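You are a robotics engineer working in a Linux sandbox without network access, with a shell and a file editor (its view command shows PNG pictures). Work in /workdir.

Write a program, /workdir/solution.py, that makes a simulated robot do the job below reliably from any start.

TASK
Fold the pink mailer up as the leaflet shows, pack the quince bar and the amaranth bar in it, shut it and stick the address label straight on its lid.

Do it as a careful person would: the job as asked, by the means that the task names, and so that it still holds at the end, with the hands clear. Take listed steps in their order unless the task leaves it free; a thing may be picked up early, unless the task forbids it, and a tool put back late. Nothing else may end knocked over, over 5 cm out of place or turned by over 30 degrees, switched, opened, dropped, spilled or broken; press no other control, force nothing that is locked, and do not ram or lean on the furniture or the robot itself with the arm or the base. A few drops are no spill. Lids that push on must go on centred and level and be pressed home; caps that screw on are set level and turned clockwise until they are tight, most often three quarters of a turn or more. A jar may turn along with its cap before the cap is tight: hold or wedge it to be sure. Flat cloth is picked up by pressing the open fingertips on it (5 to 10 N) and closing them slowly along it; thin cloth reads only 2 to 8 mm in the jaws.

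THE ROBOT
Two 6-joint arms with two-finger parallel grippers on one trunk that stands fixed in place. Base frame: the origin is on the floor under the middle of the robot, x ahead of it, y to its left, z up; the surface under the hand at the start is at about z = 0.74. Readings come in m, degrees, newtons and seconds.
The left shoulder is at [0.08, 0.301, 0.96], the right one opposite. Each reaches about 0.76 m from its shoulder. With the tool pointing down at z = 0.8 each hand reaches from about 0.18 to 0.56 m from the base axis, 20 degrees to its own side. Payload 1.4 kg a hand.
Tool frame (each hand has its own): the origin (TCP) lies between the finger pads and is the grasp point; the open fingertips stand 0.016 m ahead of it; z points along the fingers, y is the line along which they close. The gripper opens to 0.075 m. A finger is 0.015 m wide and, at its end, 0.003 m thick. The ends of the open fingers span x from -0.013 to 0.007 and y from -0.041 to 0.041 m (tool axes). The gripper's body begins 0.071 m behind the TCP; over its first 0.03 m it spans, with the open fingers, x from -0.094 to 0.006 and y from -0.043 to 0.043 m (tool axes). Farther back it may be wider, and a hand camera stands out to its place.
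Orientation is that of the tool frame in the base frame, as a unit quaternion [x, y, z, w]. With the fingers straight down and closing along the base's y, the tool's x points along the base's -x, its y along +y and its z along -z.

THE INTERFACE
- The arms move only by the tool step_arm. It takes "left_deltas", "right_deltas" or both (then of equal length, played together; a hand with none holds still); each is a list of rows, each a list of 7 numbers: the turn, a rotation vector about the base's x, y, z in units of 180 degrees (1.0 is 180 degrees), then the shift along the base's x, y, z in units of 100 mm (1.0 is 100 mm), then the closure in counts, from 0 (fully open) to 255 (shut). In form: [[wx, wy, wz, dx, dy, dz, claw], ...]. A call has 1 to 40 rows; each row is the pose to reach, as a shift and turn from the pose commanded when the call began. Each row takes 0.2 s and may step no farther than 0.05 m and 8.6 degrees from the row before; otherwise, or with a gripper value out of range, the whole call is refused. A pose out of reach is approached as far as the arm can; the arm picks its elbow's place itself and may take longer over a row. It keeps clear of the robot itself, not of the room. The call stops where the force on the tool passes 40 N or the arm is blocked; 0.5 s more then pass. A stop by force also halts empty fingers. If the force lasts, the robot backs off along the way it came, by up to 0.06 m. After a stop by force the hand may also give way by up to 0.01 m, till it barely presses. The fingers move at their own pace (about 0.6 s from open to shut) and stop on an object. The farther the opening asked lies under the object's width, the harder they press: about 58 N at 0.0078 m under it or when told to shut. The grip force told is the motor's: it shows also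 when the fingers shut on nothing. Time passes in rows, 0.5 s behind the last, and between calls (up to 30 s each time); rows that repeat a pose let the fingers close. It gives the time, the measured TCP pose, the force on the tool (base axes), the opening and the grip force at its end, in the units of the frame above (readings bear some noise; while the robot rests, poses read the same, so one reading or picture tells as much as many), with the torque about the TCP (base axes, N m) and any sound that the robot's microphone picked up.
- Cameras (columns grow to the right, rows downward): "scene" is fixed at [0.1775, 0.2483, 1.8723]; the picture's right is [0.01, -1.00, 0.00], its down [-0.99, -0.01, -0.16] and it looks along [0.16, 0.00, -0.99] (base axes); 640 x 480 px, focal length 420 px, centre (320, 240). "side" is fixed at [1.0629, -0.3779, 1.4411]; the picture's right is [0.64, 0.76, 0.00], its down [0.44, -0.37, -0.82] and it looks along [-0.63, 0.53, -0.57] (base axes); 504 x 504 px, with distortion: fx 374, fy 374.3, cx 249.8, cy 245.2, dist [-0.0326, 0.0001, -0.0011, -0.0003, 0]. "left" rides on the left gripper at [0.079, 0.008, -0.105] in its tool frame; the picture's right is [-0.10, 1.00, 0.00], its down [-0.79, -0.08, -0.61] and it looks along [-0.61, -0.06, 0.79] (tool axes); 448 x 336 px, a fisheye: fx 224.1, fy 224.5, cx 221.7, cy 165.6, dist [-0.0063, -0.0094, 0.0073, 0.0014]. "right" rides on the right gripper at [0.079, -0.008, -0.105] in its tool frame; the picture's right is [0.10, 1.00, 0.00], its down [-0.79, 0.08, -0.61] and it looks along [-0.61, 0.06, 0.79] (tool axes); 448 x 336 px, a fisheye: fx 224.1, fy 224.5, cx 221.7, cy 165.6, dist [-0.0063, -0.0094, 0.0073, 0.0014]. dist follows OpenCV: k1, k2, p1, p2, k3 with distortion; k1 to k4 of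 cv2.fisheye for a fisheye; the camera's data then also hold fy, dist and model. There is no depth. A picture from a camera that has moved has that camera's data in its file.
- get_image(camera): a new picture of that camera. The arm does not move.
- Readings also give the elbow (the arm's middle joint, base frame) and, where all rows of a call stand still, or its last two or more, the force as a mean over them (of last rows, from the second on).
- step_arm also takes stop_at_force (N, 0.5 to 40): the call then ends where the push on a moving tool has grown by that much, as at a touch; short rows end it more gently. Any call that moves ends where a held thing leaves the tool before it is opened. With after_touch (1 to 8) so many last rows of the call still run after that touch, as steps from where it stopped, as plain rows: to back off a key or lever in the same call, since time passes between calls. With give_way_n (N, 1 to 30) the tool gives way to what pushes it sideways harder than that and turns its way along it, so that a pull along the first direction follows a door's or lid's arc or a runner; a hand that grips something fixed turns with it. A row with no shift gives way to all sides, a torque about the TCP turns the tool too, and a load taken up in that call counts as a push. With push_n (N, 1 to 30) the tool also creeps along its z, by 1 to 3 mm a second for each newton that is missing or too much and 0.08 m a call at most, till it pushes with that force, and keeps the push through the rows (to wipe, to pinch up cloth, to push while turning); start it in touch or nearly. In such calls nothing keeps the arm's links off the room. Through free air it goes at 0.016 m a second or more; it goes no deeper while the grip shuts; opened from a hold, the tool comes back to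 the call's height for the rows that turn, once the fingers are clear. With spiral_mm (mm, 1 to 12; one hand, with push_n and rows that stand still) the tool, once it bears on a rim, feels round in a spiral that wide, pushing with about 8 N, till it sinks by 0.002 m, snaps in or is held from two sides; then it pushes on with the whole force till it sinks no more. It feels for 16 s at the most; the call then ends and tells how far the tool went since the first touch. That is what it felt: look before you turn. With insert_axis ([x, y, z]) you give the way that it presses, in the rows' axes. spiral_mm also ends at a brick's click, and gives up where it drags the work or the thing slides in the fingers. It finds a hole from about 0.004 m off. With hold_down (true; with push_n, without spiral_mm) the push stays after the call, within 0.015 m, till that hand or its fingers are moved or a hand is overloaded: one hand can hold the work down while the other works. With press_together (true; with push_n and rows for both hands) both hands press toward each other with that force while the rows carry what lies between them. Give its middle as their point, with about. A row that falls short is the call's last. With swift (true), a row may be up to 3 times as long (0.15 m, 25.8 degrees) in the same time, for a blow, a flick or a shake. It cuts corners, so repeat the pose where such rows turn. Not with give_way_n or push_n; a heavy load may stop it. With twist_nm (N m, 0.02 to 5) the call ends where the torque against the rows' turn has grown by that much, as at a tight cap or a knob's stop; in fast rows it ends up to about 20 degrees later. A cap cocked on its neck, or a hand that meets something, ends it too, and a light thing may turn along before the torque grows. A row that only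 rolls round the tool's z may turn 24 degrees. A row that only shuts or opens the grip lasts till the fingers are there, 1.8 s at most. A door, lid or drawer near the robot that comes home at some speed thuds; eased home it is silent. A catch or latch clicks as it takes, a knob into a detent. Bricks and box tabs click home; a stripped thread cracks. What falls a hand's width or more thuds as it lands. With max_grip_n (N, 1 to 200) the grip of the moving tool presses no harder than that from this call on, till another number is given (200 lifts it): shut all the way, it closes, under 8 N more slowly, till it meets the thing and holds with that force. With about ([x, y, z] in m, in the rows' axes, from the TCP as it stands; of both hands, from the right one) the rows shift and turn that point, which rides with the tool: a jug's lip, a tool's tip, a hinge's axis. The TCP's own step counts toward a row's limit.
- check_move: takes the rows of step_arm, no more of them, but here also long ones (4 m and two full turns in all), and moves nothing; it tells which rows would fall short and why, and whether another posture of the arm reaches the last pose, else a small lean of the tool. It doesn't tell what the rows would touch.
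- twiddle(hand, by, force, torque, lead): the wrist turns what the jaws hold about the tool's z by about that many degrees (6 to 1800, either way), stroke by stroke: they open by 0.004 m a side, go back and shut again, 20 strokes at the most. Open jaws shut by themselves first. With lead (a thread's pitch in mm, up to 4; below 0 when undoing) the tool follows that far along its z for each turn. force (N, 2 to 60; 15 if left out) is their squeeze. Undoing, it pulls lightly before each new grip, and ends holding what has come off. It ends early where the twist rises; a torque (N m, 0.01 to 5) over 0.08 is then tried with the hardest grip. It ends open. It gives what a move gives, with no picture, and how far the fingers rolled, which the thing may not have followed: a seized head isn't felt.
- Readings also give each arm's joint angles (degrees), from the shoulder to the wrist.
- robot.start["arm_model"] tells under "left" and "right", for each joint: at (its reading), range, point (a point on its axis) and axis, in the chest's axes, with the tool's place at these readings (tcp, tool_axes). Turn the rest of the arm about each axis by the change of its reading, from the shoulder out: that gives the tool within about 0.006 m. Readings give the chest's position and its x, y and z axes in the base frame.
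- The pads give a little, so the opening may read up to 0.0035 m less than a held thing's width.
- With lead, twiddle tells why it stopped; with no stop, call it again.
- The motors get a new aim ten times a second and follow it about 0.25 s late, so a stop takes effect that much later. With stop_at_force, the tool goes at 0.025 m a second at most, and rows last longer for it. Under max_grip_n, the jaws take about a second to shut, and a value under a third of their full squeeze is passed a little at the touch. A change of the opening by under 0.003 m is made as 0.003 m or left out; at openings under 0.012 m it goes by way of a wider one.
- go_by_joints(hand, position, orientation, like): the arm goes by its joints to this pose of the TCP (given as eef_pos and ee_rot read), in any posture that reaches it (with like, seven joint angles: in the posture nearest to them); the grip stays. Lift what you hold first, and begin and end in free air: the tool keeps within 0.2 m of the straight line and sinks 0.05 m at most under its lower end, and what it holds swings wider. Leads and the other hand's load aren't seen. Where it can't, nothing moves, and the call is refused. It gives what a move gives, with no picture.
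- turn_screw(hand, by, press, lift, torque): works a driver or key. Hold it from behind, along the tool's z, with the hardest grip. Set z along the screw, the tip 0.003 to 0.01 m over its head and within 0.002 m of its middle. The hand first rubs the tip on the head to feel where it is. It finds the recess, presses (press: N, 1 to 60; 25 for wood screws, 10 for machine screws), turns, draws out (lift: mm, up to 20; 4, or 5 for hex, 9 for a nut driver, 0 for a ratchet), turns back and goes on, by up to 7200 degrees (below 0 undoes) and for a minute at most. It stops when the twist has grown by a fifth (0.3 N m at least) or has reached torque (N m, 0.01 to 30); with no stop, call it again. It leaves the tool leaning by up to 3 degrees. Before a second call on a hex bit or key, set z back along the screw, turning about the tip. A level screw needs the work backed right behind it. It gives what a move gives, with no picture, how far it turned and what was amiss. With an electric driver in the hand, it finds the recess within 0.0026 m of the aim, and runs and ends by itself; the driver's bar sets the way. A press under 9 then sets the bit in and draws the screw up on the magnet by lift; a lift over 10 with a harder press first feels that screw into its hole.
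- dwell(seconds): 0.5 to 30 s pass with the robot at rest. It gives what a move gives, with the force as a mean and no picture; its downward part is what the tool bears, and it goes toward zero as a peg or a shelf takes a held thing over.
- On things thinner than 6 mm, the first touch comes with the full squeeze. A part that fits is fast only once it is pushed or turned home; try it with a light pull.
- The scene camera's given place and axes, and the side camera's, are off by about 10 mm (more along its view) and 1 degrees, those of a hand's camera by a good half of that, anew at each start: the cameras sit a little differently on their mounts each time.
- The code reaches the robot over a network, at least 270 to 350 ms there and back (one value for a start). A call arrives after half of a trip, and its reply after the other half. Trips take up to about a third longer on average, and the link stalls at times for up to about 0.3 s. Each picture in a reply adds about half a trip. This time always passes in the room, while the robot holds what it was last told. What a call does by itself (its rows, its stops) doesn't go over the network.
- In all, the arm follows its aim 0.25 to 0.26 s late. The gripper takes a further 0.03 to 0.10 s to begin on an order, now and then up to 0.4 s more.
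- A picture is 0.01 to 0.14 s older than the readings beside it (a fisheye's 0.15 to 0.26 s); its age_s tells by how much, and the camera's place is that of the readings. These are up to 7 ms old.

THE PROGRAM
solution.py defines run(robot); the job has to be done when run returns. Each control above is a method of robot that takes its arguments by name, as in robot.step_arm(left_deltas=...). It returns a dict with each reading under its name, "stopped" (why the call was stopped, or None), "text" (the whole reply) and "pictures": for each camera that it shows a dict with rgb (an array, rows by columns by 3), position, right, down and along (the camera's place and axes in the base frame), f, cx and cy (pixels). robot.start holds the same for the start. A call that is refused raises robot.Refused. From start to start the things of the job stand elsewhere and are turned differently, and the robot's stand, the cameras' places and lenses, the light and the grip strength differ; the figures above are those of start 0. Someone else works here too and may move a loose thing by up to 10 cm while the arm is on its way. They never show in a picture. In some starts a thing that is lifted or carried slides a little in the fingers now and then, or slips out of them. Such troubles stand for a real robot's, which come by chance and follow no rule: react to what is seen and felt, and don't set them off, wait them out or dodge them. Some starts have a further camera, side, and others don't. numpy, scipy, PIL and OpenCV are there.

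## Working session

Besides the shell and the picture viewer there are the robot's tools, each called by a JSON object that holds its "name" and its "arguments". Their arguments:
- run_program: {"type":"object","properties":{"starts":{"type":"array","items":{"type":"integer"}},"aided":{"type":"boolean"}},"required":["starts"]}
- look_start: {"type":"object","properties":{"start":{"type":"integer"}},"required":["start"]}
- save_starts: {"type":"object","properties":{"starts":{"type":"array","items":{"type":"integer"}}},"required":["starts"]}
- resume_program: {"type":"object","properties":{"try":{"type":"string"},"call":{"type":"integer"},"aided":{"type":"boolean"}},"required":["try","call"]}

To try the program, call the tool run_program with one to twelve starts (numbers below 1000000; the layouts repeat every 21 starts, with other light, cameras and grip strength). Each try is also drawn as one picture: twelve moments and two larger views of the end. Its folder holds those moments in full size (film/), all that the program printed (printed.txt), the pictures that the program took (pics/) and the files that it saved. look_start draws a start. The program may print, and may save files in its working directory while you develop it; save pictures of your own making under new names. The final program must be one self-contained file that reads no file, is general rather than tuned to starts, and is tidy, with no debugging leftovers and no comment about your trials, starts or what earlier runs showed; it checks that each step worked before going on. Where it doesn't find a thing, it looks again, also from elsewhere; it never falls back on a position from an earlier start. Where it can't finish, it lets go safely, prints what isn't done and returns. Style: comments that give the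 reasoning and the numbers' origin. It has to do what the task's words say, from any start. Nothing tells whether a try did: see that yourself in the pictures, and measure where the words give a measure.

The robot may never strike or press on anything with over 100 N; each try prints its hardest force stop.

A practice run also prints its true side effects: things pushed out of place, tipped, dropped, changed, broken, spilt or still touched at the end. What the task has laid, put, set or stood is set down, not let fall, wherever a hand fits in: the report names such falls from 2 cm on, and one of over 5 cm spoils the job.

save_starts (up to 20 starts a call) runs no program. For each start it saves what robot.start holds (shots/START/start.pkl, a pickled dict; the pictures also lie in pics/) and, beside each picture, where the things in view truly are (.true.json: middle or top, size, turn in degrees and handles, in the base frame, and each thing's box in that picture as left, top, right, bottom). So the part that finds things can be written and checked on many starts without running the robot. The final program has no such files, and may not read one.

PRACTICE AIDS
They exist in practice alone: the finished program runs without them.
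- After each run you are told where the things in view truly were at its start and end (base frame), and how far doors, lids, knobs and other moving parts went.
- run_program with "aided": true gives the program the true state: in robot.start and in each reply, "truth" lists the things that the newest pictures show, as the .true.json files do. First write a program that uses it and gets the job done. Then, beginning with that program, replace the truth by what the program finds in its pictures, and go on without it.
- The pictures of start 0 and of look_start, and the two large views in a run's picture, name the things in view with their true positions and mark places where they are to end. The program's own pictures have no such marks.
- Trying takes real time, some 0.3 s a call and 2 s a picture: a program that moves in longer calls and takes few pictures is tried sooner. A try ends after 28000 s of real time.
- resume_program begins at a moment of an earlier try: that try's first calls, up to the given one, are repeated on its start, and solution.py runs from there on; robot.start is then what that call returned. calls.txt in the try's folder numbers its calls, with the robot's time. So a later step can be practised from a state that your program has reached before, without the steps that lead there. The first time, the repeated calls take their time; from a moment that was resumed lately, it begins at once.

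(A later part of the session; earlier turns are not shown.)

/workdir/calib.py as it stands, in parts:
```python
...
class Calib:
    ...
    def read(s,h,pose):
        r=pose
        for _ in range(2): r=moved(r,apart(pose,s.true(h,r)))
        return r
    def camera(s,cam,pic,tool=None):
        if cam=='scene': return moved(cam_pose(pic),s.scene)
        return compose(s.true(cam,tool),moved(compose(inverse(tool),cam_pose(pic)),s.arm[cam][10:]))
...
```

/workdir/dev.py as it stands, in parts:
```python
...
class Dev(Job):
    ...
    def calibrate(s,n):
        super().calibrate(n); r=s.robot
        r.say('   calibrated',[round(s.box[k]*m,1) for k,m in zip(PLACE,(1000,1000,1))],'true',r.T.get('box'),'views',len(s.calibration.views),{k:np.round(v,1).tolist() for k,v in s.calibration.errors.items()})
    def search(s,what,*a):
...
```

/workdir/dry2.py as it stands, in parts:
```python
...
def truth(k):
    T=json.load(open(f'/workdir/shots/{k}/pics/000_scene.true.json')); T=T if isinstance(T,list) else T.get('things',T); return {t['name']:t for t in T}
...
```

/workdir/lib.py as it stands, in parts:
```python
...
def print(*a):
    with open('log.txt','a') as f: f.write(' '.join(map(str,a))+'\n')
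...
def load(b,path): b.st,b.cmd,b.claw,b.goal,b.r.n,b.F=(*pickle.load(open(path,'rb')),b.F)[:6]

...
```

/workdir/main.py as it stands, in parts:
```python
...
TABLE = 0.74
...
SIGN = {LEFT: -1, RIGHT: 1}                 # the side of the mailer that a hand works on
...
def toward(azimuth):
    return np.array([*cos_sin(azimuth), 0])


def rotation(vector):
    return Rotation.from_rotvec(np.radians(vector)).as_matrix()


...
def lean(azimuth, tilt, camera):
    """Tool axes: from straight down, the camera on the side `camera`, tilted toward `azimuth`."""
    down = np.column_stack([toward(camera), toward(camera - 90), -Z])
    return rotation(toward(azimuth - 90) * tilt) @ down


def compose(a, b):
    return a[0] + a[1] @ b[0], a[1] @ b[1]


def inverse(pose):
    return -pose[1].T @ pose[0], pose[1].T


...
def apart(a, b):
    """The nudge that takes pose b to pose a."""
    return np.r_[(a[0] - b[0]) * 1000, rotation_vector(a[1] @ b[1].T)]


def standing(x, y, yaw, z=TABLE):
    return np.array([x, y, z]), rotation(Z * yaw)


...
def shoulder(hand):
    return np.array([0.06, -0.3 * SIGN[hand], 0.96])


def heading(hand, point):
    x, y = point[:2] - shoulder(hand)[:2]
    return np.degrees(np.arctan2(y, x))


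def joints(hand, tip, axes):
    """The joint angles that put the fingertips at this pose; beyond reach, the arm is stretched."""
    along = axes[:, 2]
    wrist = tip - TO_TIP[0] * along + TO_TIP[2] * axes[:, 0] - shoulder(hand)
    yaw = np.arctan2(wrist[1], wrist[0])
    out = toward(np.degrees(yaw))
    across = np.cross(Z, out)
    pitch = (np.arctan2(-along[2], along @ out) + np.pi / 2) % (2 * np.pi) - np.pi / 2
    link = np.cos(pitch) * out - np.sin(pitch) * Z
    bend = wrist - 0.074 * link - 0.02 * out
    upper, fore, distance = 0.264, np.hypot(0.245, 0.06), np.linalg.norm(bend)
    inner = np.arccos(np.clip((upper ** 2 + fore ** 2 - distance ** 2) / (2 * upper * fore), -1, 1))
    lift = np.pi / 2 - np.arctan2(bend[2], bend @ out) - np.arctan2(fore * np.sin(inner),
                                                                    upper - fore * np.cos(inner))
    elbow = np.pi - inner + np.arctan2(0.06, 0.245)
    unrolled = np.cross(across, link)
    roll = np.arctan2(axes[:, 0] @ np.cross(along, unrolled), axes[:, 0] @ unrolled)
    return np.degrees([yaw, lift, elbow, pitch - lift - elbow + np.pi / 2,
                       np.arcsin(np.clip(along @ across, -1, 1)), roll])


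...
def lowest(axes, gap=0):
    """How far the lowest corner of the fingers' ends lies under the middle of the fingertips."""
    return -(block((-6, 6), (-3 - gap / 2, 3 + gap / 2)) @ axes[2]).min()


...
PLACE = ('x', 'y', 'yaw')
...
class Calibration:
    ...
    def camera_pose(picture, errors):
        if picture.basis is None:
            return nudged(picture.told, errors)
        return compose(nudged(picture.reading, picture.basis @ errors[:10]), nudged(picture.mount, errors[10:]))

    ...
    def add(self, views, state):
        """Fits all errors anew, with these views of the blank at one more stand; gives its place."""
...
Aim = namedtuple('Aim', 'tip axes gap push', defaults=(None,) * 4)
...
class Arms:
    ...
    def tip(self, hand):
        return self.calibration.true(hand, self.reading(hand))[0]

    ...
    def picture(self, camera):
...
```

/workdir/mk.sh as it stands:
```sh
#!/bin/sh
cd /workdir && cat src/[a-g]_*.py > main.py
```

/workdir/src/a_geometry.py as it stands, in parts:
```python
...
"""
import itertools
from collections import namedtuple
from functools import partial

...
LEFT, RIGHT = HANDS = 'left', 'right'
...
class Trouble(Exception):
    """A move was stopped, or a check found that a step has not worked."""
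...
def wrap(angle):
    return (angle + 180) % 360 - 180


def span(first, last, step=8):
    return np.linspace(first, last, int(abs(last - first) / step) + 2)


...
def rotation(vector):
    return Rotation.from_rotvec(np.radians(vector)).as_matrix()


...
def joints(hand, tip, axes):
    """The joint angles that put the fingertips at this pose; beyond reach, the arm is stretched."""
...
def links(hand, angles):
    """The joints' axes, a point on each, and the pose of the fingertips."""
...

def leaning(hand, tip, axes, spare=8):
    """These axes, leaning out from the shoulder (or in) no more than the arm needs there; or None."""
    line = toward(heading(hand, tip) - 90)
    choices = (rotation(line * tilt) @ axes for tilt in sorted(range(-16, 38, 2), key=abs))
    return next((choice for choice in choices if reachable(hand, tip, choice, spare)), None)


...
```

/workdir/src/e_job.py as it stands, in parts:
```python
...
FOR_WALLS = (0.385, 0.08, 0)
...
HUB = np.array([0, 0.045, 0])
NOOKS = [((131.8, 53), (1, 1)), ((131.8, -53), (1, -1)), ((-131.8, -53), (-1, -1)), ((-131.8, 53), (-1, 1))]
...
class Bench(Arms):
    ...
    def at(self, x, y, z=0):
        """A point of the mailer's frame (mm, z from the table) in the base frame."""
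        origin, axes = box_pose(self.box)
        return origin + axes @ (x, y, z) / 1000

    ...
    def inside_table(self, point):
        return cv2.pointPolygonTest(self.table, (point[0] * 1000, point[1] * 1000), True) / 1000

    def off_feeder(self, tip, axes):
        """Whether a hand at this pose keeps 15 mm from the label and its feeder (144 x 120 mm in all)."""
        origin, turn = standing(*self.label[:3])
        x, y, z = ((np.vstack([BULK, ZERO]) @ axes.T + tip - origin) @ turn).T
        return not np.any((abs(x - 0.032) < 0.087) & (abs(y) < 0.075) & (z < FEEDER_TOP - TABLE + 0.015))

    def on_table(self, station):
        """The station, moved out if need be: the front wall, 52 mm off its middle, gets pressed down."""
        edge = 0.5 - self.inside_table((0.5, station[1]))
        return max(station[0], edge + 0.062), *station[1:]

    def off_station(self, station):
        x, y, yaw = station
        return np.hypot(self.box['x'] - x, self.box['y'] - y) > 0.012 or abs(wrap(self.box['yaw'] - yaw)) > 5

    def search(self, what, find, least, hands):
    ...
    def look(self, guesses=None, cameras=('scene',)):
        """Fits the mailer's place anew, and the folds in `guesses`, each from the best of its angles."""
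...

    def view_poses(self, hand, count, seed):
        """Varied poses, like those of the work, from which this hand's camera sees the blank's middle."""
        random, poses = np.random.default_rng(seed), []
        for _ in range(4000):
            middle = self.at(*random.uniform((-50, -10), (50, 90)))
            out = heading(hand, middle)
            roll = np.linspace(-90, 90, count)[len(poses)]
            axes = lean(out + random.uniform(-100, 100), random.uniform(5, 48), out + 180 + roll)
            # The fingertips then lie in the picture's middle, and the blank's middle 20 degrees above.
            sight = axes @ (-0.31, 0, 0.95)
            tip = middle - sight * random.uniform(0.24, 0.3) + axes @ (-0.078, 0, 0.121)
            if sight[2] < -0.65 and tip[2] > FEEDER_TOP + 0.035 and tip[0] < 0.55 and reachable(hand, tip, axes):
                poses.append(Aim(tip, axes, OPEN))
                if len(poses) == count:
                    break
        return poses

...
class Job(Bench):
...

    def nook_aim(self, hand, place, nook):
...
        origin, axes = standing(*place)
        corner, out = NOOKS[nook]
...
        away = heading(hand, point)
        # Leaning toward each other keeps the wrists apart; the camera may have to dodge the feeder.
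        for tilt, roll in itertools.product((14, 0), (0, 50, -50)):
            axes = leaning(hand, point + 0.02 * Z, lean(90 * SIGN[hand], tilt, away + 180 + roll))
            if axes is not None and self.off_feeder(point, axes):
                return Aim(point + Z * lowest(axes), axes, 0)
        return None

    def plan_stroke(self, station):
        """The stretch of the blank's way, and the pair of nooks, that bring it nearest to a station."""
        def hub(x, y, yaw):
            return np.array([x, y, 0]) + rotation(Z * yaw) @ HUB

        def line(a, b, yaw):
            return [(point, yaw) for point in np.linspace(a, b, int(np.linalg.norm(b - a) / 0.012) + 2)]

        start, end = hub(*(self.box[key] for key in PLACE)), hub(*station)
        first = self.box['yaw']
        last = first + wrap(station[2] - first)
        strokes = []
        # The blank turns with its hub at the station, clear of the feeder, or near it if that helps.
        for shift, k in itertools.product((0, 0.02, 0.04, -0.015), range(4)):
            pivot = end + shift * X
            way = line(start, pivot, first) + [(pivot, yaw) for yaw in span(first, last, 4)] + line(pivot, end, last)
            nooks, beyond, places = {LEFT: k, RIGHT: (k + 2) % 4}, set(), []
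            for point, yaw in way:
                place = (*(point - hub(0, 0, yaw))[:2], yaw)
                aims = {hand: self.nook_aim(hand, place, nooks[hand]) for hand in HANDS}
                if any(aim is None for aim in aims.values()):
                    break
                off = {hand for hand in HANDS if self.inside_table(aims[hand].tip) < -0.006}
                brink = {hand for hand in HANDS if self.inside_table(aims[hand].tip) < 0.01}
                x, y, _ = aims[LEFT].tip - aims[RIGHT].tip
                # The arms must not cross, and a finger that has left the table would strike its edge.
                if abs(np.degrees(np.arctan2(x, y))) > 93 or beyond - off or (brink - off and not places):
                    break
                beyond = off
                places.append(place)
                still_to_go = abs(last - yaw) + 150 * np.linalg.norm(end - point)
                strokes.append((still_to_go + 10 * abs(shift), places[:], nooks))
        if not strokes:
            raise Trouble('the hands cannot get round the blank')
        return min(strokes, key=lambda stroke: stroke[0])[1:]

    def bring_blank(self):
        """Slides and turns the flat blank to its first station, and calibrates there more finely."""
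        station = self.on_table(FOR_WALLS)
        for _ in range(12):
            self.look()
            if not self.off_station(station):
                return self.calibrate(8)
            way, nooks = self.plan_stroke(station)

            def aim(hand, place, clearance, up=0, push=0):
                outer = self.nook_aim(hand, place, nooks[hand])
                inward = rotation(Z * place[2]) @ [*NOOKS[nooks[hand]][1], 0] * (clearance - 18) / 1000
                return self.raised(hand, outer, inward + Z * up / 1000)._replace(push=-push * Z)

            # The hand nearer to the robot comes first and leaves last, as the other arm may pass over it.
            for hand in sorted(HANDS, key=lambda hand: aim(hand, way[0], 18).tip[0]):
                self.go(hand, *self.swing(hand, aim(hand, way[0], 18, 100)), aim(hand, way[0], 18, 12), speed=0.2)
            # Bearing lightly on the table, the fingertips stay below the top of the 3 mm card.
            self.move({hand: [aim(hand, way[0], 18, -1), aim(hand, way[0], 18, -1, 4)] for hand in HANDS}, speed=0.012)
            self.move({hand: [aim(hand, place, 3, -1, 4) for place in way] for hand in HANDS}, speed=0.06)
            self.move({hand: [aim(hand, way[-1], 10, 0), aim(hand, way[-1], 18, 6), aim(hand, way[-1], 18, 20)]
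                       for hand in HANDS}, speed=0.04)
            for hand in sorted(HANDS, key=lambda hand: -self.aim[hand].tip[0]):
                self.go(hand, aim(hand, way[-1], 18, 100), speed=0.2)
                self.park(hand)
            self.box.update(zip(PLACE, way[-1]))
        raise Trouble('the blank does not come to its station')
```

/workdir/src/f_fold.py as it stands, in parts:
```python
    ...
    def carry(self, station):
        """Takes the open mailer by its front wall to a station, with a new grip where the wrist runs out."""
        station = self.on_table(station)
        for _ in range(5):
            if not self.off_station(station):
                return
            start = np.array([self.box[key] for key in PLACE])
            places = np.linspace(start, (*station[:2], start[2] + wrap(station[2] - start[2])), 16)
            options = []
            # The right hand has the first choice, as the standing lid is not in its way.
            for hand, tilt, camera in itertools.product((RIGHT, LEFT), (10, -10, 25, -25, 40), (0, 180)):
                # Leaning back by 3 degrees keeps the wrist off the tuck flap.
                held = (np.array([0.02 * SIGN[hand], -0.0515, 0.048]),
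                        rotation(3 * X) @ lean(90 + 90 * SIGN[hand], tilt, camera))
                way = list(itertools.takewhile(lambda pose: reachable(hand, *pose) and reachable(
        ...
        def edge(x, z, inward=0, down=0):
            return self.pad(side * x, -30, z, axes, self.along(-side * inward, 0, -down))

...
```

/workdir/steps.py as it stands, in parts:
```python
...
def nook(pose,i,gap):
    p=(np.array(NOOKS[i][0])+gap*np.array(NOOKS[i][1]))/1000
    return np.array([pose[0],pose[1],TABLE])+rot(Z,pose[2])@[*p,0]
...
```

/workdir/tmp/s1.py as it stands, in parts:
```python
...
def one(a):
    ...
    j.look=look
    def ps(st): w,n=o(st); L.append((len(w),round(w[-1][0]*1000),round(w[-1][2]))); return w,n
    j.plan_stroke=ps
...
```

```bash
cd /workdir && python - <<'E'
p='src/a_geometry.py'; s=open(p).read()
s=s.replace('''def leaning(hand''','''def between_arms(poses):
    """About how much room the arms leave each other: forearms, wrists and hands are 80 mm thick."""
    spines = []
    for hand, (tip, axes, *_) in poses.items():
        lines, points, _ = links(hand, joints(hand, tip, axes))
        knots = [*points[2:5], points[4] + 0.1 * lines[4], tip + axes @ (-0.06, 0, -0.11), tip + axes @ (0.07, 0, -0.13)]
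        spines.append(np.linspace(knots[:-1], knots[1:], 8).reshape(-1, 3))
    return np.linalg.norm(spines[0][:, None] - spines[1], axis=2).min() - 0.08


def leaning(hand''')
open(p,'w').write(s)
p='src/e_job.py'; s=open(p).read()
s=s.replace("itertools.product((14, 0), (0, 50, -50))","itertools.product((14, 0), (0, 25, -25, 50, -50))")
a=s.index("    def plan_stroke("); b=s.index("    def bring_blank(")
s=s[:a]+'''    def plan_stroke(self, station, visited):
        """The stretch of the blank's way, and the pair of nooks, that bring it nearest to a station."""
        def hub(x, y, yaw):
            return np.array([x, y, 0]) + rotation(Z * yaw) @ HUB

        def line(a, b, yaw):
            return [(point, yaw) for point in np.linspace(a, b, int(np.linalg.norm(b - a) / 0.012) + 2)]

        start, end, first = hub(*visited[-1]), hub(*station), visited[-1][2]
        turn, strokes = wrap(station[2] - first), []
        # The blank turns with its hub at the station, clear of the feeder, or near there if that helps.
        for shift, last, k in itertools.product((0, 0.02, 0.04, -0.015), (first + turn, first - 20 * np.sign(turn)),
                                                range(4)):
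            pivot = end + shift * X
            way = line(start, pivot, first) + [(pivot, yaw) for yaw in span(first, last, 4)] + line(pivot, end, last)
            nooks, least, places = {LEFT: k, RIGHT: (k + 2) % 4}, np.inf, []
            for point, yaw in way:
                place = (*(point - hub(0, 0, yaw))[:2], yaw)
                aims = {hand: self.nook_aim(hand, place, nooks[hand]) for hand in HANDS}
                if not all(aims.values()) or aims[LEFT].tip[1] < aims[RIGHT].tip[1] or between_arms(aims) < 0.045:
                    break
                # A finger that may have left the table must not come back: it would strike the edge.
                inside = np.array([self.inside_table(aim.tip) for aim in aims.values()])
                least = np.minimum(least, inside)
                if np.any((least < 0.008) & (inside > np.maximum(least + 0.003, -0.006))):
                    break
                places.append(place)
                if all(self.off_station(old, place) for old in visited):
                    to_go = abs(wrap(station[2] - yaw)) + 150 * np.linalg.norm(end - point)
                    strokes.append((to_go + 10 * abs(shift), places[:], nooks))
        if not strokes:
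            raise Trouble('the hands cannot get round the blank')
        return min(strokes, key=lambda stroke: stroke[0])[1:]

'''+s[b:]
s=s.replace('''    def off_station(self, station):
        x, y, yaw = station
        return np.hypot(self.box['x'] - x, self.box['y'] - y) > 0.012 or abs(wrap(self.box['yaw'] - yaw)) > 5
''','''    def place(self):
        return np.array([self.box[key] for key in PLACE])

    def off_station(self, station, place=None):
        x, y, yaw = np.subtract(place or self.place(), station)
        return np.hypot(x, y) > 0.012 or abs(wrap(yaw)) > 5
''').replace("np.subtract(place or self.place(), station)","np.subtract(self.place() if place is None else place, station)")
s=s.replace('''        station = self.on_table(FOR_WALLS)
''','''        station, visited = self.on_table(FOR_WALLS), []
''').replace('''            way, nooks = self.plan_stroke(station)
''','''            visited.append(self.place())
            way, nooks = self.plan_stroke(station, visited)
''')
open(p,'w').write(s)
p='src/f_fold.py'; s=open(p).read()
s=s.replace("start = np.array([self.box[key] for key in PLACE])","start = self.place()")
open(p,'w').write(s)
E
./mk.sh; sed -i 's/def ps(st): w,n=o(st)/def ps(*a): w,n=o(*a)/' tmp/s1.py;  time OMP_NUM_THREADS=1 python tmp/s1.py | grep -v "^[0-9]* [0-9]* -\?[0-9]* \[([0-9]*,\(385\|422\),\(0\|-360\))\] {}"
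```

```text
3 260 -112 [(41,385,-27),(12,385,0)] {}
4 260 142 [(53,385,0)] {'r table': 5}
6 260 -137 [(46,384,-27),(12,385,0)] {}
11 310 158 [(42,456,43),(18,385,0)] {}
12 210 165 [(40,413,39),(14,385,0)] {}
13 310 -180 [(28,393,-211),(5,386,-201),(3,409,-205),(5,399,-198),(5,384,-199),'the blank does not come to its'] {}
14 260 170 [(46,434,40),(15,385,0)] {}
17 360 136 [(43,435,39),(15,422,0)] {}
17 360 -175 [(33,369,-123),(17,364,-72),(16,401,-28),(11,422,0)] {}
17 360 -150 [(27,369,-122),(17,364,-71),(16,401,-28),(11,422,0)] {}
17 360 -125 [(43,441,-27),(14,422,0)] {}
17 360 -100 [(38,402,-27),(11,422,0)] {}
17 360 125 [(39,435,39),(15,422,0)] {}
17 360 150 [(45,473,43),(16,422,0)] {}
17 360 175 [(27,431,147),(3,444,151),(5,439,158),(6,432,146),(5,425,157),'the blank does not come to its'] {}
13 310 -150 [(27,334,-126),(5,339,-137),(3,352,-133),(5,356,-140),(5,340,-139),'the blank does not come to its'] {}
13 310 -125 [(44,384,-27),(12,385,0)] {}
13 310 125 [(39,413,39),(14,385,0)] {}
13 310 149 [(46,433,39),(15,385,0)] {}
real	1m3.775s
user	2m4.362s
sys	0m0.232s
```

```bash
cd /workdir && python - <<'E'
p='src/e_job.py'; s=open(p).read()
a=s.index("    def plan_stroke("); b=s.index("    def bring_blank(")
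s=s[:a]+'''    def plan_stroke(self, station):
        """Searches a grid of places (A*) for the blank's way to a station, with few changes of nooks.

        Gives the places of the first stroke, and each hand's nook. A node counts the steps of the hub
        (12 mm) and of the yaw (4 degrees) from the station.
        """
        goal = station[:2] + (rotation(Z * station[2]) @ HUB)[:2]

        def place(node):
            yaw = station[2] + 4 * node[2]
            return (*(goal + 0.012 * np.array(node[:2]) - (rotation(Z * yaw) @ HUB)[:2]), yaw)

        @cache
        def inside(node, k):
            """How far inside the table's edge each fingertip is; None if the hands cannot be there."""
            aims = {hand: self.nook_aim(hand, place(node), nook) for hand, nook in zip(HANDS, (k, k - 2))}
            if all(aims.values()) and aims[LEFT].tip[1] > aims[RIGHT].tip[1] and between_arms(aims) > 0.045:
                return np.array([self.inside_table(aim.tip) for aim in aims.values()])
            return None

        def successors(node, k):
            yield from ((12, node, other) for other in range(4) if other != k)
            for step in (*itertools.product((-1, 0, 1), (-1, 0, 1), (0,)), (0, 0, 1), (0, 0, -1)):
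                i, j, turn = np.add(node, step).tolist()
                new, from_edge = (i, j, (turn + 45) % 90 - 45), self.inside_table(goal + 0.012 * np.array([i, j]))
                # The blank must not fall, and turns only where it clears feeder, bars and leaflet.
                may_turn = -3 <= j <= 0 and from_edge < 0.21
                if (from_edge > 0.04 and abs(j) <= max(abs(node[1]), 3) and i <= max(node[0], 6)
                        and (may_turn or not step[2]) and inside(new, k) is not None):
                    # A finger that may have left the table must not come back: it would strike the edge.
                    before, after = inside(node, k), inside(new, k)
                    if not np.any((before < 0.008) & (after > np.maximum(before + 0.001, -0.006))):
                        yield np.linalg.norm(step), new, k

        start = (*np.round((self.at(*HUB * 1000)[:2] - goal) / 0.012).astype(int).tolist(),
                 round(wrap(self.box['yaw'] - station[2]) / 4))
        queue, done = [(0, 0, [(start, k)]) for k in range(4)], set()
        while queue:
            _, cost, path = heapq.heappop(queue)
            if path[-1] in done or inside(*path[-1]) is None:
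                continue
            done.add(path[-1])
            if not any(path[-1][0]):
                k = path[0][1]
                stroke = list(itertools.takewhile(lambda step: step[1] == k, path))
                return [place(node) for node, _ in stroke], dict(zip(HANDS, (k, k - 2)))
            for more, node, k in successors(*path[-1]):
                to_go = np.hypot(*node[:2]) + abs(node[2])
                heapq.heappush(queue, (cost + more + 1.4 * to_go, cost + more, path + [(node, k)]))
        raise Trouble('the hands cannot get round the blank')

'''+s[b:]
s=s.replace('''        station, visited = self.on_table(FOR_WALLS), []
''','''        station = self.on_table(FOR_WALLS)
''').replace('''            visited.append(self.place())
            way, nooks = self.plan_stroke(station, visited)
''','''            way, nooks = self.plan_stroke(station)
''')
s=s.replace('''    def off_station(self, station, place=None):
        x, y, yaw = np.subtract(self.place() if place is None else place, station)
''','''    def off_station(self, station):
        x, y, yaw = self.place() - station
''')
open(p,'w').write(s)
p='src/a_geometry.py'; s=open(p).read()
s=s.replace("import itertools\n","import heapq\nimport itertools\n").replace("from functools import partial","from functools import cache, partial")
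open(p,'w').write(s)
E
./mk.sh; python --version; sed -i 's/def ps(\*a): w,n=o(\*a); L.append((len(w),/def ps(*a): import time; t=time.time(); w,n=o(*a); L.append((round(time.time()-t),len(w),/' tmp/s1.py; time OMP_NUM_THREADS=1 python tmp/s1.py | grep -v "^[0-9]* [0-9]* -\?[0-9]* \[([012],[0-9]*,\(385\|422\),\(0\|-360\))\] {}"
```

```text
Python 3.13.15
1 310 -83 [(36,34,385,0)] {}
2 260 -68 [(24,29,385,0)] {}
3 260 -112 [(45,34,388,-28),(2,11,385,0)] {}
4 260 142 [(5,48,385,0)] {}
6 260 -137 [(44,39,388,-28),(2,11,385,0)] {}
9 210 -71 [(16,21,385,0)] {}
10 260 1 [(1,17,385,0)] {'l table': 8}
11 310 158 [(12,41,414,40),(1,12,385,0)] {}
12 210 165 [(16,37,414,40),(1,12,385,0)] {}
13 310 -180 [(44,55,414,40),(0,10,385,0)] {}
14 260 170 [(15,41,414,40),(1,12,385,0)] {}
17 360 136 [(23,39,451,40),(1,12,422,0)] {}
18 260 -82 [(39,37,385,0)] {}
19 310 -63 [(25,26,385,0)] {}
20 210 -102 [(40,38,385,0)] {}
17 360 -175 [(97,28,387,-128),(13,2,387,-128),(13,2,387,-128),(13,2,387,-128),(14,2,387,-128),'the blank does not come to its'] {}
17 360 -150 [(21,50,401,-28),(1,9,422,0)] {}
17 360 -125 [(18,39,401,-28),(1,9,422,0)] {'hands': 22}
17 360 -100 [(19,31,401,-28),(1,9,422,0)] {}
17 360 -75 [(17,31,422,0)] {}
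17 360 -50 [(12,23,422,0)] {}
17 360 125 [(15,36,451,40),(1,12,422,0)] {}
17 360 150 [(11,44,451,40),(1,12,422,0)] {}
17 360 175 [(70,30,387,-128),(7,13,378,-76),(3,14,401,-28),(0,9,422,0)] {}
13 310 -150 [(25,46,388,-28),(1,11,385,0)] {}
13 310 -125 [(23,37,388,-28),(1,11,385,0)] {}
13 310 125 [(5,46,385,0)] {}
13 310 149 [(9,42,414,40),(0,12,385,0)] {}
real	4m55.057s
user	7m35.677s
sys	0m0.330s
```

```bash
cd /workdir && python - <<'E'
p='src/a_geometry.py'; s=open(p).read()
s=s.replace("return Rotation.from_rotvec(np.radians(vector)).as_matrix()","return cv2.Rodrigues(np.radians(vector))[0]")
s=s.replace("across = np.cross(Z, out)\n","across = np.array([-out[1], out[0], 0])\n")
s=s.replace("""    unrolled = np.cross(across, link)
    roll = np.arctan2(axes[:, 0] @ np.cross(along, unrolled), axes[:, 0] @ unrolled)
""","""    unrolled = -np.sin(pitch) * out - np.cos(pitch) * Z
    roll = np.arctan2(-axes[:, 1] @ unrolled, axes[:, 0] @ unrolled)
""")
open(p,'w').write(s)
p='src/e_job.py'; s=open(p).read()
a=s.index("    def nook_aim("); b=s.index("    def plan_stroke(")
s=s[:a]+'''    def nook_aim(self, hand, place, nook):
        """The shut fingertips on the table, 18 mm out of a nook of the blank at this place; or None."""
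        origin, axes = standing(*place)
        corner, out = NOOKS[nook]
        point = origin + axes @ [*(corner + 18 * np.array(out)), 0] / 1000
        axes = self.poking(hand, *np.round(point[:2], 2))
        return None if axes is None else Aim(point + Z * lowest(axes), axes, 0)

    @cache
    def poking(self, hand, x, y):
        """Tool axes for fingertips on the table at this place, or None."""
        point = np.array([x, y, TABLE])
        # Leaning toward each other keeps the wrists apart; the camera may have to dodge feeder or chest.
        for tilt, roll in itertools.product((14, 0), (0, 25, -25, 50, -50)):
            axes = leaning(hand, point + 0.02 * Z, lean(90 * SIGN[hand], tilt, heading(hand, point) + 180 + roll))
            if axes is not None and self.off_feeder(point, axes):
                return axes
        return None

'''+s[b:]
s=s.replace('''                return [place(node) for node, _ in stroke], dict(zip(HANDS, (k, k - 2)))
''','''                nodes = [node for node, _ in stroke]
                return [place(node) for node in nodes], dict(zip(HANDS, (k, k - 2)))
''')
open(p,'w').write(s)
E
./mk.sh; python - <<'E'
import sys; sys.path.insert(0,'/workdir')
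from main import *
r=np.random.default_rng(0); w=0
for _ in range(300):
    q=r.uniform([-90,-20,30,-80,-80,-110],[90,80,140,80,80,110]); p=links(LEFT,q)[2]
    if (p[0]-shoulder(LEFT))@toward(q[0])>.3: w=max(w,abs(wrap(joints(LEFT,*p)-q)).max())
print(w)
E
time OMP_NUM_THREADS=1 python tmp/s1.py | grep -v "^[0-9]* [0-9]* -\?[0-9]* \[([0-5],[0-9]*,\(385\|422\),\(0\|-360\))\] {}"
```

```text
3.410605131648481e-13
1 310 -83 [(9,34,385,0)] {}
3 260 -112 [(11,34,388,-28),(0,11,385,0)] {}
6 260 -137 [(11,39,388,-28),(0,11,385,0)] {}
10 260 1 [(1,17,385,0)] {'l table': 8}
11 310 158 [(6,41,414,40),(0,12,385,0)] {}
12 210 165 [(7,37,414,40),(0,12,385,0)] {}
13 310 -180 [(14,55,414,40),(0,10,385,0)] {}
14 260 170 [(6,41,414,40),(0,12,385,0)] {}
17 360 136 [(8,39,451,40),(0,12,422,0)] {}
18 260 -82 [(9,37,385,0)] {}
19 310 -63 [(6,26,385,0)] {}
20 210 -102 [(9,38,385,0)] {}
17 360 -175 [(32,28,387,-128),(1,2,387,-128),(1,2,387,-128),(1,2,387,-128),(1,2,387,-128),'the blank does not come to its'] {}
17 360 -150 [(8,50,401,-28),(0,9,422,0)] {}
17 360 -125 [(6,39,401,-28),(0,9,422,0)] {'hands': 19}
17 360 -100 [(7,31,401,-28),(0,9,422,0)] {}
17 360 -75 [(6,31,422,0)] {}
17 360 125 [(7,36,451,40),(0,12,422,0)] {}
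17 360 150 [(5,44,451,40),(0,12,422,0)] {}
17 360 175 [(19,30,387,-128),(1,13,378,-76),(0,14,401,-28),(0,9,422,0)] {}
13 310 -150 [(10,46,388,-28),(0,11,385,0)] {}
13 310 -125 [(9,37,388,-28),(0,11,385,0)] {}
13 310 149 [(5,42,414,40),(0,12,385,0)] {}
real	1m7.486s
user	2m3.958s
sys	0m0.352s
```

```bash
cd /workdir && python - <<'E'
p='src/e_job.py'; s=open(p).read()
s=s.replace('''            # Bearing lightly on the table''','''            self.look_again()
            # Bearing lightly on the table''')
s=s.replace('''    def view_poses(''','''    def look_again(self):
        """With the hands at the mailer, makes sure that nobody has moved it while they came."""
        before = self.place()
        self.look()
        if self.off_station(before):
            raise Trouble('the mailer has been moved')
        self.box.update(zip(PLACE, before))

    def view_poses(''')
open(p,'w').write(s)
E
./mk.sh; cat > lg.sh <<'E'
#!/bin/sh
# lg.sh run start [from-pattern] [width]
f=$(ls -d /workdir/runs/$1_start$2)/dev.log
sed -n "/${3:-==}/,\$p" $f | grep -v "^[0-9]* [0-9]*s \(calibrate\|park\|search\|look\)[^=]*$" | cut -c1-${4:-190}
E
chmod +x lg.sh; sed -i "s/\[round(s.box\[k\]\*m,1) for/[round(float(s.box[k]*m),1) for/; s/,{k:np.round(v,1).tolist() for k,v in s.calibration.errors.items()})/)/" dev.py
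```

```text
(no output)
```

{"name": "run_program", "arguments": {"starts": [13,17], "aided": true}}

```text
start 13: the program ran to its end; ended at 110 s after 57 calls; force stops 0; side effects: none; picture: runs/076_start13/film.png
truly, at the start (base frame, m): pink mailer middle [0.492, -0.005, 0.741], turned -180.0 degrees; quince bar middle [0.555, 0.185, 0.75], turned 86.0 degrees; pink mailer inside top [0.492, -0.009, 0.743], turned -180.0 degrees; amaranth bar middle [0.488, 0.308, 0.749], turned 176.0 degrees; address label middle [0.418, -0.44, 0.815], turned -100.0 degrees; pink mailer right lid wing middle [0.391, -0.175, 0.741], turned to 0.0 degrees (shut 90.0, open 0.0); pink mailer right back ear middle [0.384, -0.09, 0.741], turned to 0.0 degrees (shut 90.0, open 0.0); pink mailer right inner wall middle [0.295, -0.006, 0.741], turned to -0.0 degrees (shut 90.0, open 0.0); pink mailer right wall top middle [0.332, -0.006, 0.741], turned to -0.0 degrees (shut 90.0, open 0.0); pink mailer right outer wall middle [0.369, -0.006, 0.741], turned to -0.0 degrees (shut 90.0, open 0.0); pink mailer lid middle [0.493, -0.175, 0.741], turned to -0.0 degrees (shut 90.0, open 0.0); pink mailer back wall middle [0.492, -0.091, 0.741], turned to -0.0 degrees (shut 90.0, open 0.0); pink mailer tuck flap middle [0.493, -0.255, 0.741], turned to -0.0 degrees (shut 90.0, open 0.0); pink mailer right front ear middle [0.383, 0.078, 0.741], turned to -0.0 degrees (shut 90.0, open 0.0); pink mailer left lid wing middle [0.595, -0.173, 0.741], turned to 0.0 degrees (shut 90.0, open 0.0); pink mailer front wall middle [0.491, 0.08, 0.741], turned to 0.0 degrees (shut 90.0, open 0.0)
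truly, at the end (base frame, m): pink mailer middle [0.492, -0.005, 0.741], turned -180.0 degrees; quince bar middle [0.555, 0.185, 0.75], turned 86.0 degrees; pink mailer inside top [0.492, -0.009, 0.743], turned -180.0 degrees; amaranth bar middle [0.487, 0.306, 0.749], turned 175.0 degrees; address label middle [0.418, -0.44, 0.815], turned -100.0 degrees; label feeder middle [0.46, -0.447, 0.777], turned -100.0 degrees
truly, parts that move: pink mailer right lid wing turns from 90 (shut) to 0 (open) degrees: 0 at the start, 0 to 0 on the way, 0 at the end; pink mailer right back ear turns from 90 (shut) to 0 (open) degrees: 0 at the start, 0 to 0 on the way, 0 at the end; pink mailer right inner wall turns from 90 (shut) to 0 (open) degrees: -0 at the start, -0 to -0 on the way, -0 at the end; pink mailer right wall top turns from 90 (shut) to 0 (open) degrees: -0 at the start, -0 to -0 on the way, -0 at the end; pink mailer right outer wall turns from 90 (shut) to 0 (open) degrees: -0 at the start, -0 to -0 on the way, -0 at the end; pink mailer lid turns from 90 (shut) to 0 (open) degrees: -0 at the start, -0 to -0 on the way, -0 at the end; pink mailer back wall turns from 90 (shut) to 0 (open) degrees: -0 at the start, -0 to -0 on the way, -0 at the end; pink mailer tuck flap turns from 90 (shut) to 0 (open) degrees: -0 at the start, -0 to -0 on the way, -0 at the end
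Trouble while trying to set the bars aside: there is no free place for the amaranth bar
Trouble while trying to set the bars aside: there is no free place for the amaranth bar
Not done: set the bars aside; bring the blank within reach; start the folds; raise the back wall; raise the front wall; fold the ears; fold the left side wall; fold the right side wall; pack the quince bar; pack the amaranth bar; fold the right wing; fold the left wing; shut the lid; stick the label on

start 17: the program ran to its end; ended at 151 s after 69 calls; force stops 0; side effects: none; picture: runs/076_start17/film.png
truly, at the start (base frame, m): pink mailer middle [0.504, -0.013, 0.741], turned 136.0 degrees; quince bar middle [0.671, 0.196, 0.75], turned 145.0 degrees; pink mailer inside top [0.501, -0.016, 0.743], turned 136.0 degrees; amaranth bar middle [0.598, 0.357, 0.749], turned 78.0 degrees; address label middle [0.459, -0.403, 0.815], turned -80.0 degrees; pink mailer right lid wing middle [0.313, -0.062, 0.741], turned to 0.0 degrees (shut 90.0, open 0.0); pink mailer tuck flap middle [0.33, -0.191, 0.741], turned to -0.0 degrees (shut 90.0, open 0.0); pink mailer lid middle [0.386, -0.134, 0.741], turned to -0.0 degrees (shut 90.0, open 0.0); pink mailer right back ear middle [0.369, 0.002, 0.741], turned to 0.0 degrees (shut 90.0, open 0.0); pink mailer right inner wall middle [0.364, 0.124, 0.741], turned to -0.0 degrees (shut 90.0, open 0.0); pink mailer back wall middle [0.444, -0.074, 0.741], turned to -0.0 degrees (shut 90.0, open 0.0); pink mailer right wall top middle [0.39, 0.099, 0.741], turned to -0.0 degrees (shut 90.0, open 0.0); pink mailer right outer wall middle [0.417, 0.073, 0.741], turned to -0.0 degrees (shut 90.0, open 0.0); pink mailer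 left lid wing middle [0.459, -0.205, 0.741], turned to 0.0 degrees (shut 90.0, open 0.0); pink mailer right front ear middle [0.486, 0.122, 0.741], turned to -0.0 degrees (shut 90.0, open 0.0); pink mailer left back ear middle [0.522, -0.148, 0.741], turned to 0.0 degrees (shut 90.0, open 0.0)
truly, at the end (base frame, m): pink mailer middle [0.504, -0.013, 0.741], turned 136.0 degrees; quince bar middle [0.668, 0.189, 0.75], turned 145.0 degrees; pink mailer inside top [0.501, -0.016, 0.743], turned 136.0 degrees; amaranth bar middle [0.451, 0.482, 0.749], turned -167.0 degrees; address label middle [0.459, -0.403, 0.815], turned -80.0 degrees; label feeder middle [0.502, -0.395, 0.777], turned -80.0 degrees; pink mailer tuck flap middle [0.33, -0.191, 0.741], turned to -0.0 degrees (shut 90.0, open 0.0)
truly, parts that move: pink mailer right lid wing turns from 90 (shut) to 0 (open) degrees: 0 at the start, 0 to 0 on the way, 0 at the end; pink mailer tuck flap turns from 90 (shut) to 0 (open) degrees: -0 at the start, -0 to -0 on the way, -0 at the end; pink mailer lid turns from 90 (shut) to 0 (open) degrees: -0 at the start, -0 to -0 on the way, -0 at the end; pink mailer right back ear turns from 90 (shut) to 0 (open) degrees: 0 at the start, 0 to 0 on the way, 0 at the end; pink mailer right inner wall turns from 90 (shut) to 0 (open) degrees: -0 at the start, -0 to -0 on the way, -0 at the end; pink mailer back wall turns from 90 (shut) to 0 (open) degrees: -0 at the start, -0 to -0 on the way, -0 at the end; pink mailer right wall top turns from 90 (shut) to 0 (open) degrees: -0 at the start, -0 to -0 on the way, -0 at the end; pink mailer right outer wall turns from 90 (shut) to 0 (open) degrees: -0 at the start, -0 to -0 on the way, -0 at the end
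Trouble while trying to set the bars aside: there is no free place for the quince bar
Trouble while trying to set the bars aside: there is no free place for the quince bar
Not done: set the bars aside; bring the blank within reach; start the folds; raise the back wall; raise the front wall; fold the ears; fold the left side wall; fold the right side wall; pack the quince bar; pack the amaranth bar; fold the right wing; fold the left wing; shut the lid; stick the label on
```

```bash
cd /workdir && ./lg.sh 076 13 | head -22; ./lg.sh 076 17 | grep -v found | head -30; cat > tmp/t2.py <<'E'
import sys,pickle; sys.path.insert(0,'/workdir')
from main import *
for k in (13,17):
    s=pickle.load(open(f'runs/076_start{k}/'+sorted([f for f in __import__('os').listdir(f'runs/076_start{k}') if f.startswith('state')])[-1],'rb')); print(s['table'][:,0].astype(int).tolist())
E
python tmp/t2.py
```

```text
== find the blank (call 0)
1 3s park:754<search L[202,546,949]w75f3 R[202,-547,950]w75f1 box=(492,-5,-180) quince=(555,185,750,86) amaranth=(488,308,749,176) label=(418,-440,815,-100)
   found the blank [486.0, -18.0, -180.0, 98.0]
   calibrated [490.7, -22.8, -181.5] true (492, -5, -180) views 11
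   found the label [403.0, -452.0, -11.0, 95.0]
== set the bars aside (call 29)
   found the quince bar [557.0, 163.0, 83.0, 87.0]
   found the amaranth bar [496.0, 284.0, -6.0, 67.0]
   found the amaranth bar [496.0, 284.0, -6.0, 67.0]
   found the quince bar [557.0, 163.0, 83.0, 88.0]
34 65s take_bar:1007<set_aside L[2,-305,87]w75f4 
35 65s take_bar:1008<set_aside left 
36 67s take_bar:1017<set_aside L[3,-318,6]w75f2 
37 71s take_bar:1018<set_aside L[3,-318,6]w46f4 
   TROUBLE there is no free place for the amaranth bar [] 1043
   BACK OFF
38 74s back_off:921 L[3,-317,5]w57f1 R[275,532,211]w75f1 
39 77s back_off:927 L[11,-317,141]w57f7 
40 78s back_off:927 R[275,532,211]w75f1 
42 83s settle:760<back_off 
43 84s settle:760<back_off 
   found the quince bar [557.0, 163.0, 83.0, 88.0]
== find the blank (call 0)
1 4s park:754<search L[202,548,950]w75f1 R[205,-546,951]w75f3 box=(504,-13,136) quince=(671,196,750,145) amaranth=(598,357,749,78) label=(459,-403,815,-80)
   calibrated [508.2, -34.5, 132.9] true (504, -13, 136) views 11
== set the bars aside (call 29)
34 69s take_bar:1007<set_aside L[192,-324,86]w75f8 
35 69s take_bar:1008<set_aside left 
36 72s take_bar:1017<set_aside L[199,-332,8]w75f6 
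37 76s take_bar:1018<set_aside L[199,-333,7]w47f3 amaranth=(596,358,749,78)
38 78s set_aside:1045<clear_table L[199,-331,37]w47f8 amaranth=(596,358,778,77)
39 82s set_aside:1046<clear_table L[395,-315,16]w47f1 amaranth=(451,482,757,-167)
40 86s set_aside:1047<clear_table L[398,-315,86]w66f2 amaranth=(451,482,749,-167)
45 98s take_bar:1007<set_aside L[27,-258,86]w75f7 
46 98s take_bar:1008<set_aside left 
47 100s take_bar:1017<set_aside L[31,-267,13]w75f17 
48 104s take_bar:1018<set_aside L[31,-268,11]w48f6 quince=(669,193,750,145,'tilt1')
   TROUBLE there is no free place for the quince bar [] 1043
   BACK OFF
49 107s back_off:921 L[30,-270,12]w60f5 R[-167,573,209]w75f3 quince=(670,193,750,145)
50 111s back_off:927 L[127,-326,143]w61f8 
51 112s back_off:927 R[-167,573,209]w75f1 
53 118s settle:760<back_off 
54 119s settle:760<back_off 
60 130s take_bar:1007<set_aside L[25,-256,86]w75f12 
61 130s take_bar:1008<set_aside left 
62 132s take_bar:1017<set_aside L[30,-265,13]w74f11 
63 136s take_bar:1018<set_aside L[28,-265,11]w48f9 quince=(668,189,750,145)
   TROUBLE there is no free place for the quince bar [] 1043
   BACK OFF
64 139s back_off:921 L[28,-267,12]w60f7 R[-167,573,210]w75f0 
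65 143s back_off:927 L[125,-321,143]w60f10 
[[996, -68], [868, 460], [788, 468], [460, 472], [328, 472], [324, 432], [312, 188], [292, -448], [288, -588], [288, -684], [300, -704], [360, -708], [724, -728], [976, -728], [980, -724], [988, -496], [996, -168]]
[[1052, 36], [800, 504], [716, 508], [536, 516], [432, 516], [388, 444], [384, 408], [376, 248], [344, -420], [340, -508], [336, -600], [336, -656], [340, -660], [840, -800], [904, -800], [1024, -692], [1028, -664], [1040, -376], [1048, -168], [1052, -24]]
```

View /workdir/shots/13/pics/000_scene.png

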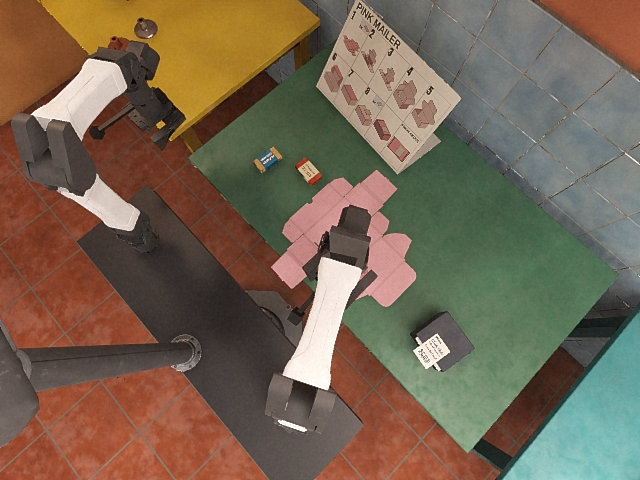

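```bash
cd /workdir && cat > tmp/k1.py <<'E'
import sys,pickle,glob,json; sys.path.insert(0,'/workdir')
from main import *
import main as M
np.set_printoptions(precision=1,suppress=True,linewidth=200)
from dry2 import truth
def load(run,k):
    f=sorted(glob.glob(f'runs/{run}_start{k}/state_*.pkl'),key=lambda f:int(f.split('_')[-1][:-4]))[1]
    s=pickle.load(open(f,'rb')); b=truth(k%21)['pink mailer']; return s['calibration'],(b['centre'][0],b['centre'][1],b['yaw'])
if __name__=='__main__':
  for run,k in (('074',0),('074',4),('076',13),('076',17)):
    C,B=load(run,k); blank=standing(*B); print('start',k,B,np.array(C.stands[0]))
    for v in C.views:
        true=compose(blank,v.on_blank)
        if v.camera=='scene': print('  scene',apart(true,v.picture.told),np.sqrt(np.diag(np.linalg.inv(v.weight.T@v.weight)))); continue
        p=v.picture; tip=compose(true,inverse(p.mount)); e=apart(tip,p.reading)
        fit=compose(standing(C.stands[0][0]/1000,C.stands[0][1]/1000,C.stands[0][2]),v.on_blank)
        print(' ',v.camera[0],np.round(joints(v.camera,*p.reading)).astype(int),'err',e,'res',apart(C.camera_pose(p,C.errors[v.camera]),fit))
    for h in HANDS: print('  ',h,C.errors[h])
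E
python tmp/k1.py | tail -28
```

```text
start 13 (0.492, -0.005, -180.0) [ 490.7  -22.8 -181.5]
  scene [-8.4 21.3 -8.8 -0.3 -0.8 -0.3] [6.9 8.  2.7 0.4 0.4 0.1]
  l [-63  38  78  49  26  74] err [-10.    0.3   7.   -1.5  -2.3   1.6] res [ 0.1  0.4  0.4 -0.1  0.1 -0.1]
  l [-49  42  75  38  24  35] err [-10.3  -3.5   5.8  -1.1  -2.    1.8] res [ 0.3  0.7 -0.1 -0.1 -0.  -0.1]
  l [-43  45  63  51   8  -3] err [-8.  -4.6  6.2 -0.6 -1.9  1.5] res [ 0.9 -0.7  0.3  0.1  0.2  0.2]
  l [-40  50  47  73   4 -44] err [-3.3 -5.2  5.6 -0.3 -2.2  1.5] res [ 0.7 -0.6  0.3  0.1  0.1  0.1]
  l [ -50   39   69   64   22 -100] err [ 1.4 -6.5  8.7 -0.9 -2.2  1.7] res [-2.4  1.3 -0.9 -0.1 -0.3 -0.4]
  r [  8  23 102  42  26  69] err [-11.2   6.5  -7.7  -1.9   2.1   0.8] res [ 1.  -0.9 -0.2  0.2  0.1 -0. ]
  r [18 35 81 45  4 40] err [-11.8  -5.6 -11.2  -2.8   2.4   0.4] res [ 1.3 -1.3 -1.3  0.2  0.2  0.3]
  r [18 37 83 35 23 -8] err [ -2.2 -10.1 -16.2  -2.4   2.2   0.8] res [-2.4  1.6 -0.3 -0.2 -0.1 -0.5]
  r [ 56  61  47  75 -36 -19] err [ 12.7 -15.8   2.8  -4.    1.    0.8] res [ 0.  -0.1  2.3  0.1  0.1  0.1]
  r [ 33  26  97  37   6 -88] err [11.9 -9.  -9.9 -3.   1.5  0.5] res [-0.2  0.1  1.3  0.  -0.1  0.1]
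   left [-2.4  0.9 -2.7 -0.8  1.7 -2.7 -0.   0.3  0.2  0.1 -0.  -2.4 -3.5  0.   0.1  0.4]
   right [-1.8 -0.7 -1.   2.7 -1.1 -1.2  0.1  0.2  0.4  0.1  8.3 -5.6  4.9  0.2  0.1 -0.2]
start 17 (0.504, -0.013, 136.0) [508.2 -34.5 132.9]
  scene [ 8.6 12.9 -2.2 -1.3  1.7  0.2] [7.6 9.6 1.4 0.5 0.4 0.1]
  l [-57  34  87  46  26  73] err [-17.1  -5.7  15.4  -5.2  -1.6   3.6] res [ 1.2  0.9  0.1 -0.1  0.2  0. ]
  l [-45  56  44  61   4  41] err [-9.4  1.2 18.2 -4.  -1.2  3.9] res [-2.7 -1.9 -0.2  0.  -0.3  0.1]
  l [-45  49  61  43  23  -7] err [-14.6  -5.6  16.4  -4.4  -2.    3.9] res [ 0.3  1.1  0.4  0.   0.1 -0.2]
  l [-35  44  66  50   7 -45] err [-9.  -4.1 20.9 -3.2 -1.7  4.2] res [-0.1  1.  -0.5 -0.1 -0.1 -0.1]
  l [-32  45  56  69   4 -88] err [-5.9 -3.5 21.1 -2.7 -2.1  4.3] res [ 1.9  0.8  1.  -0.2  0.3  0.1]
  r [15 32 89 45 26 72] err [  4.3  -7.6 -11.2  -2.2   2.3   0.8] res [-0.5 -0.4  0.1  0.2 -0.1 -0. ]
  r [21 32 85 43  4 40] err [  7.8 -10.1  -6.8  -2.1   2.2   0.8] res [-0.9  1.4 -0.4 -0.1 -0.   0. ]
  r [15 41 76 38 23 -7] err [ 5.4 -0.7 -6.4 -1.5  2.   0.8] res [ 2.2  0.3  0.4 -0.3  0.4 -0.2]
  r [ 32  40  72  48   7 -44] err [ 3.1  0.6 -5.9 -2.6  1.9  0.8] res [ 1.4 -1.3 -0.3  0.1  0.2  0.1]
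  r [ 38  53  42  75   3 -88] err [ 0.1 -0.4 -8.4 -3.   2.5  1.2] res [-3.  -1.3  1.8  0.2 -0.4 -0.1]
   left [ -1.5  -0.4  -2.1  -2.5  -1.2  -2.5   0.    0.3   0.1   0.3   0.9  -2.3 -13.7  -0.5  -0.1  -0.5]
   right [-2.5  0.2 -2.   3.3 -1.  -0.4  0.   0.2  0.   0.1 -6.6 -2.3  4.5 -0.2 -0.3 -0.3]
```

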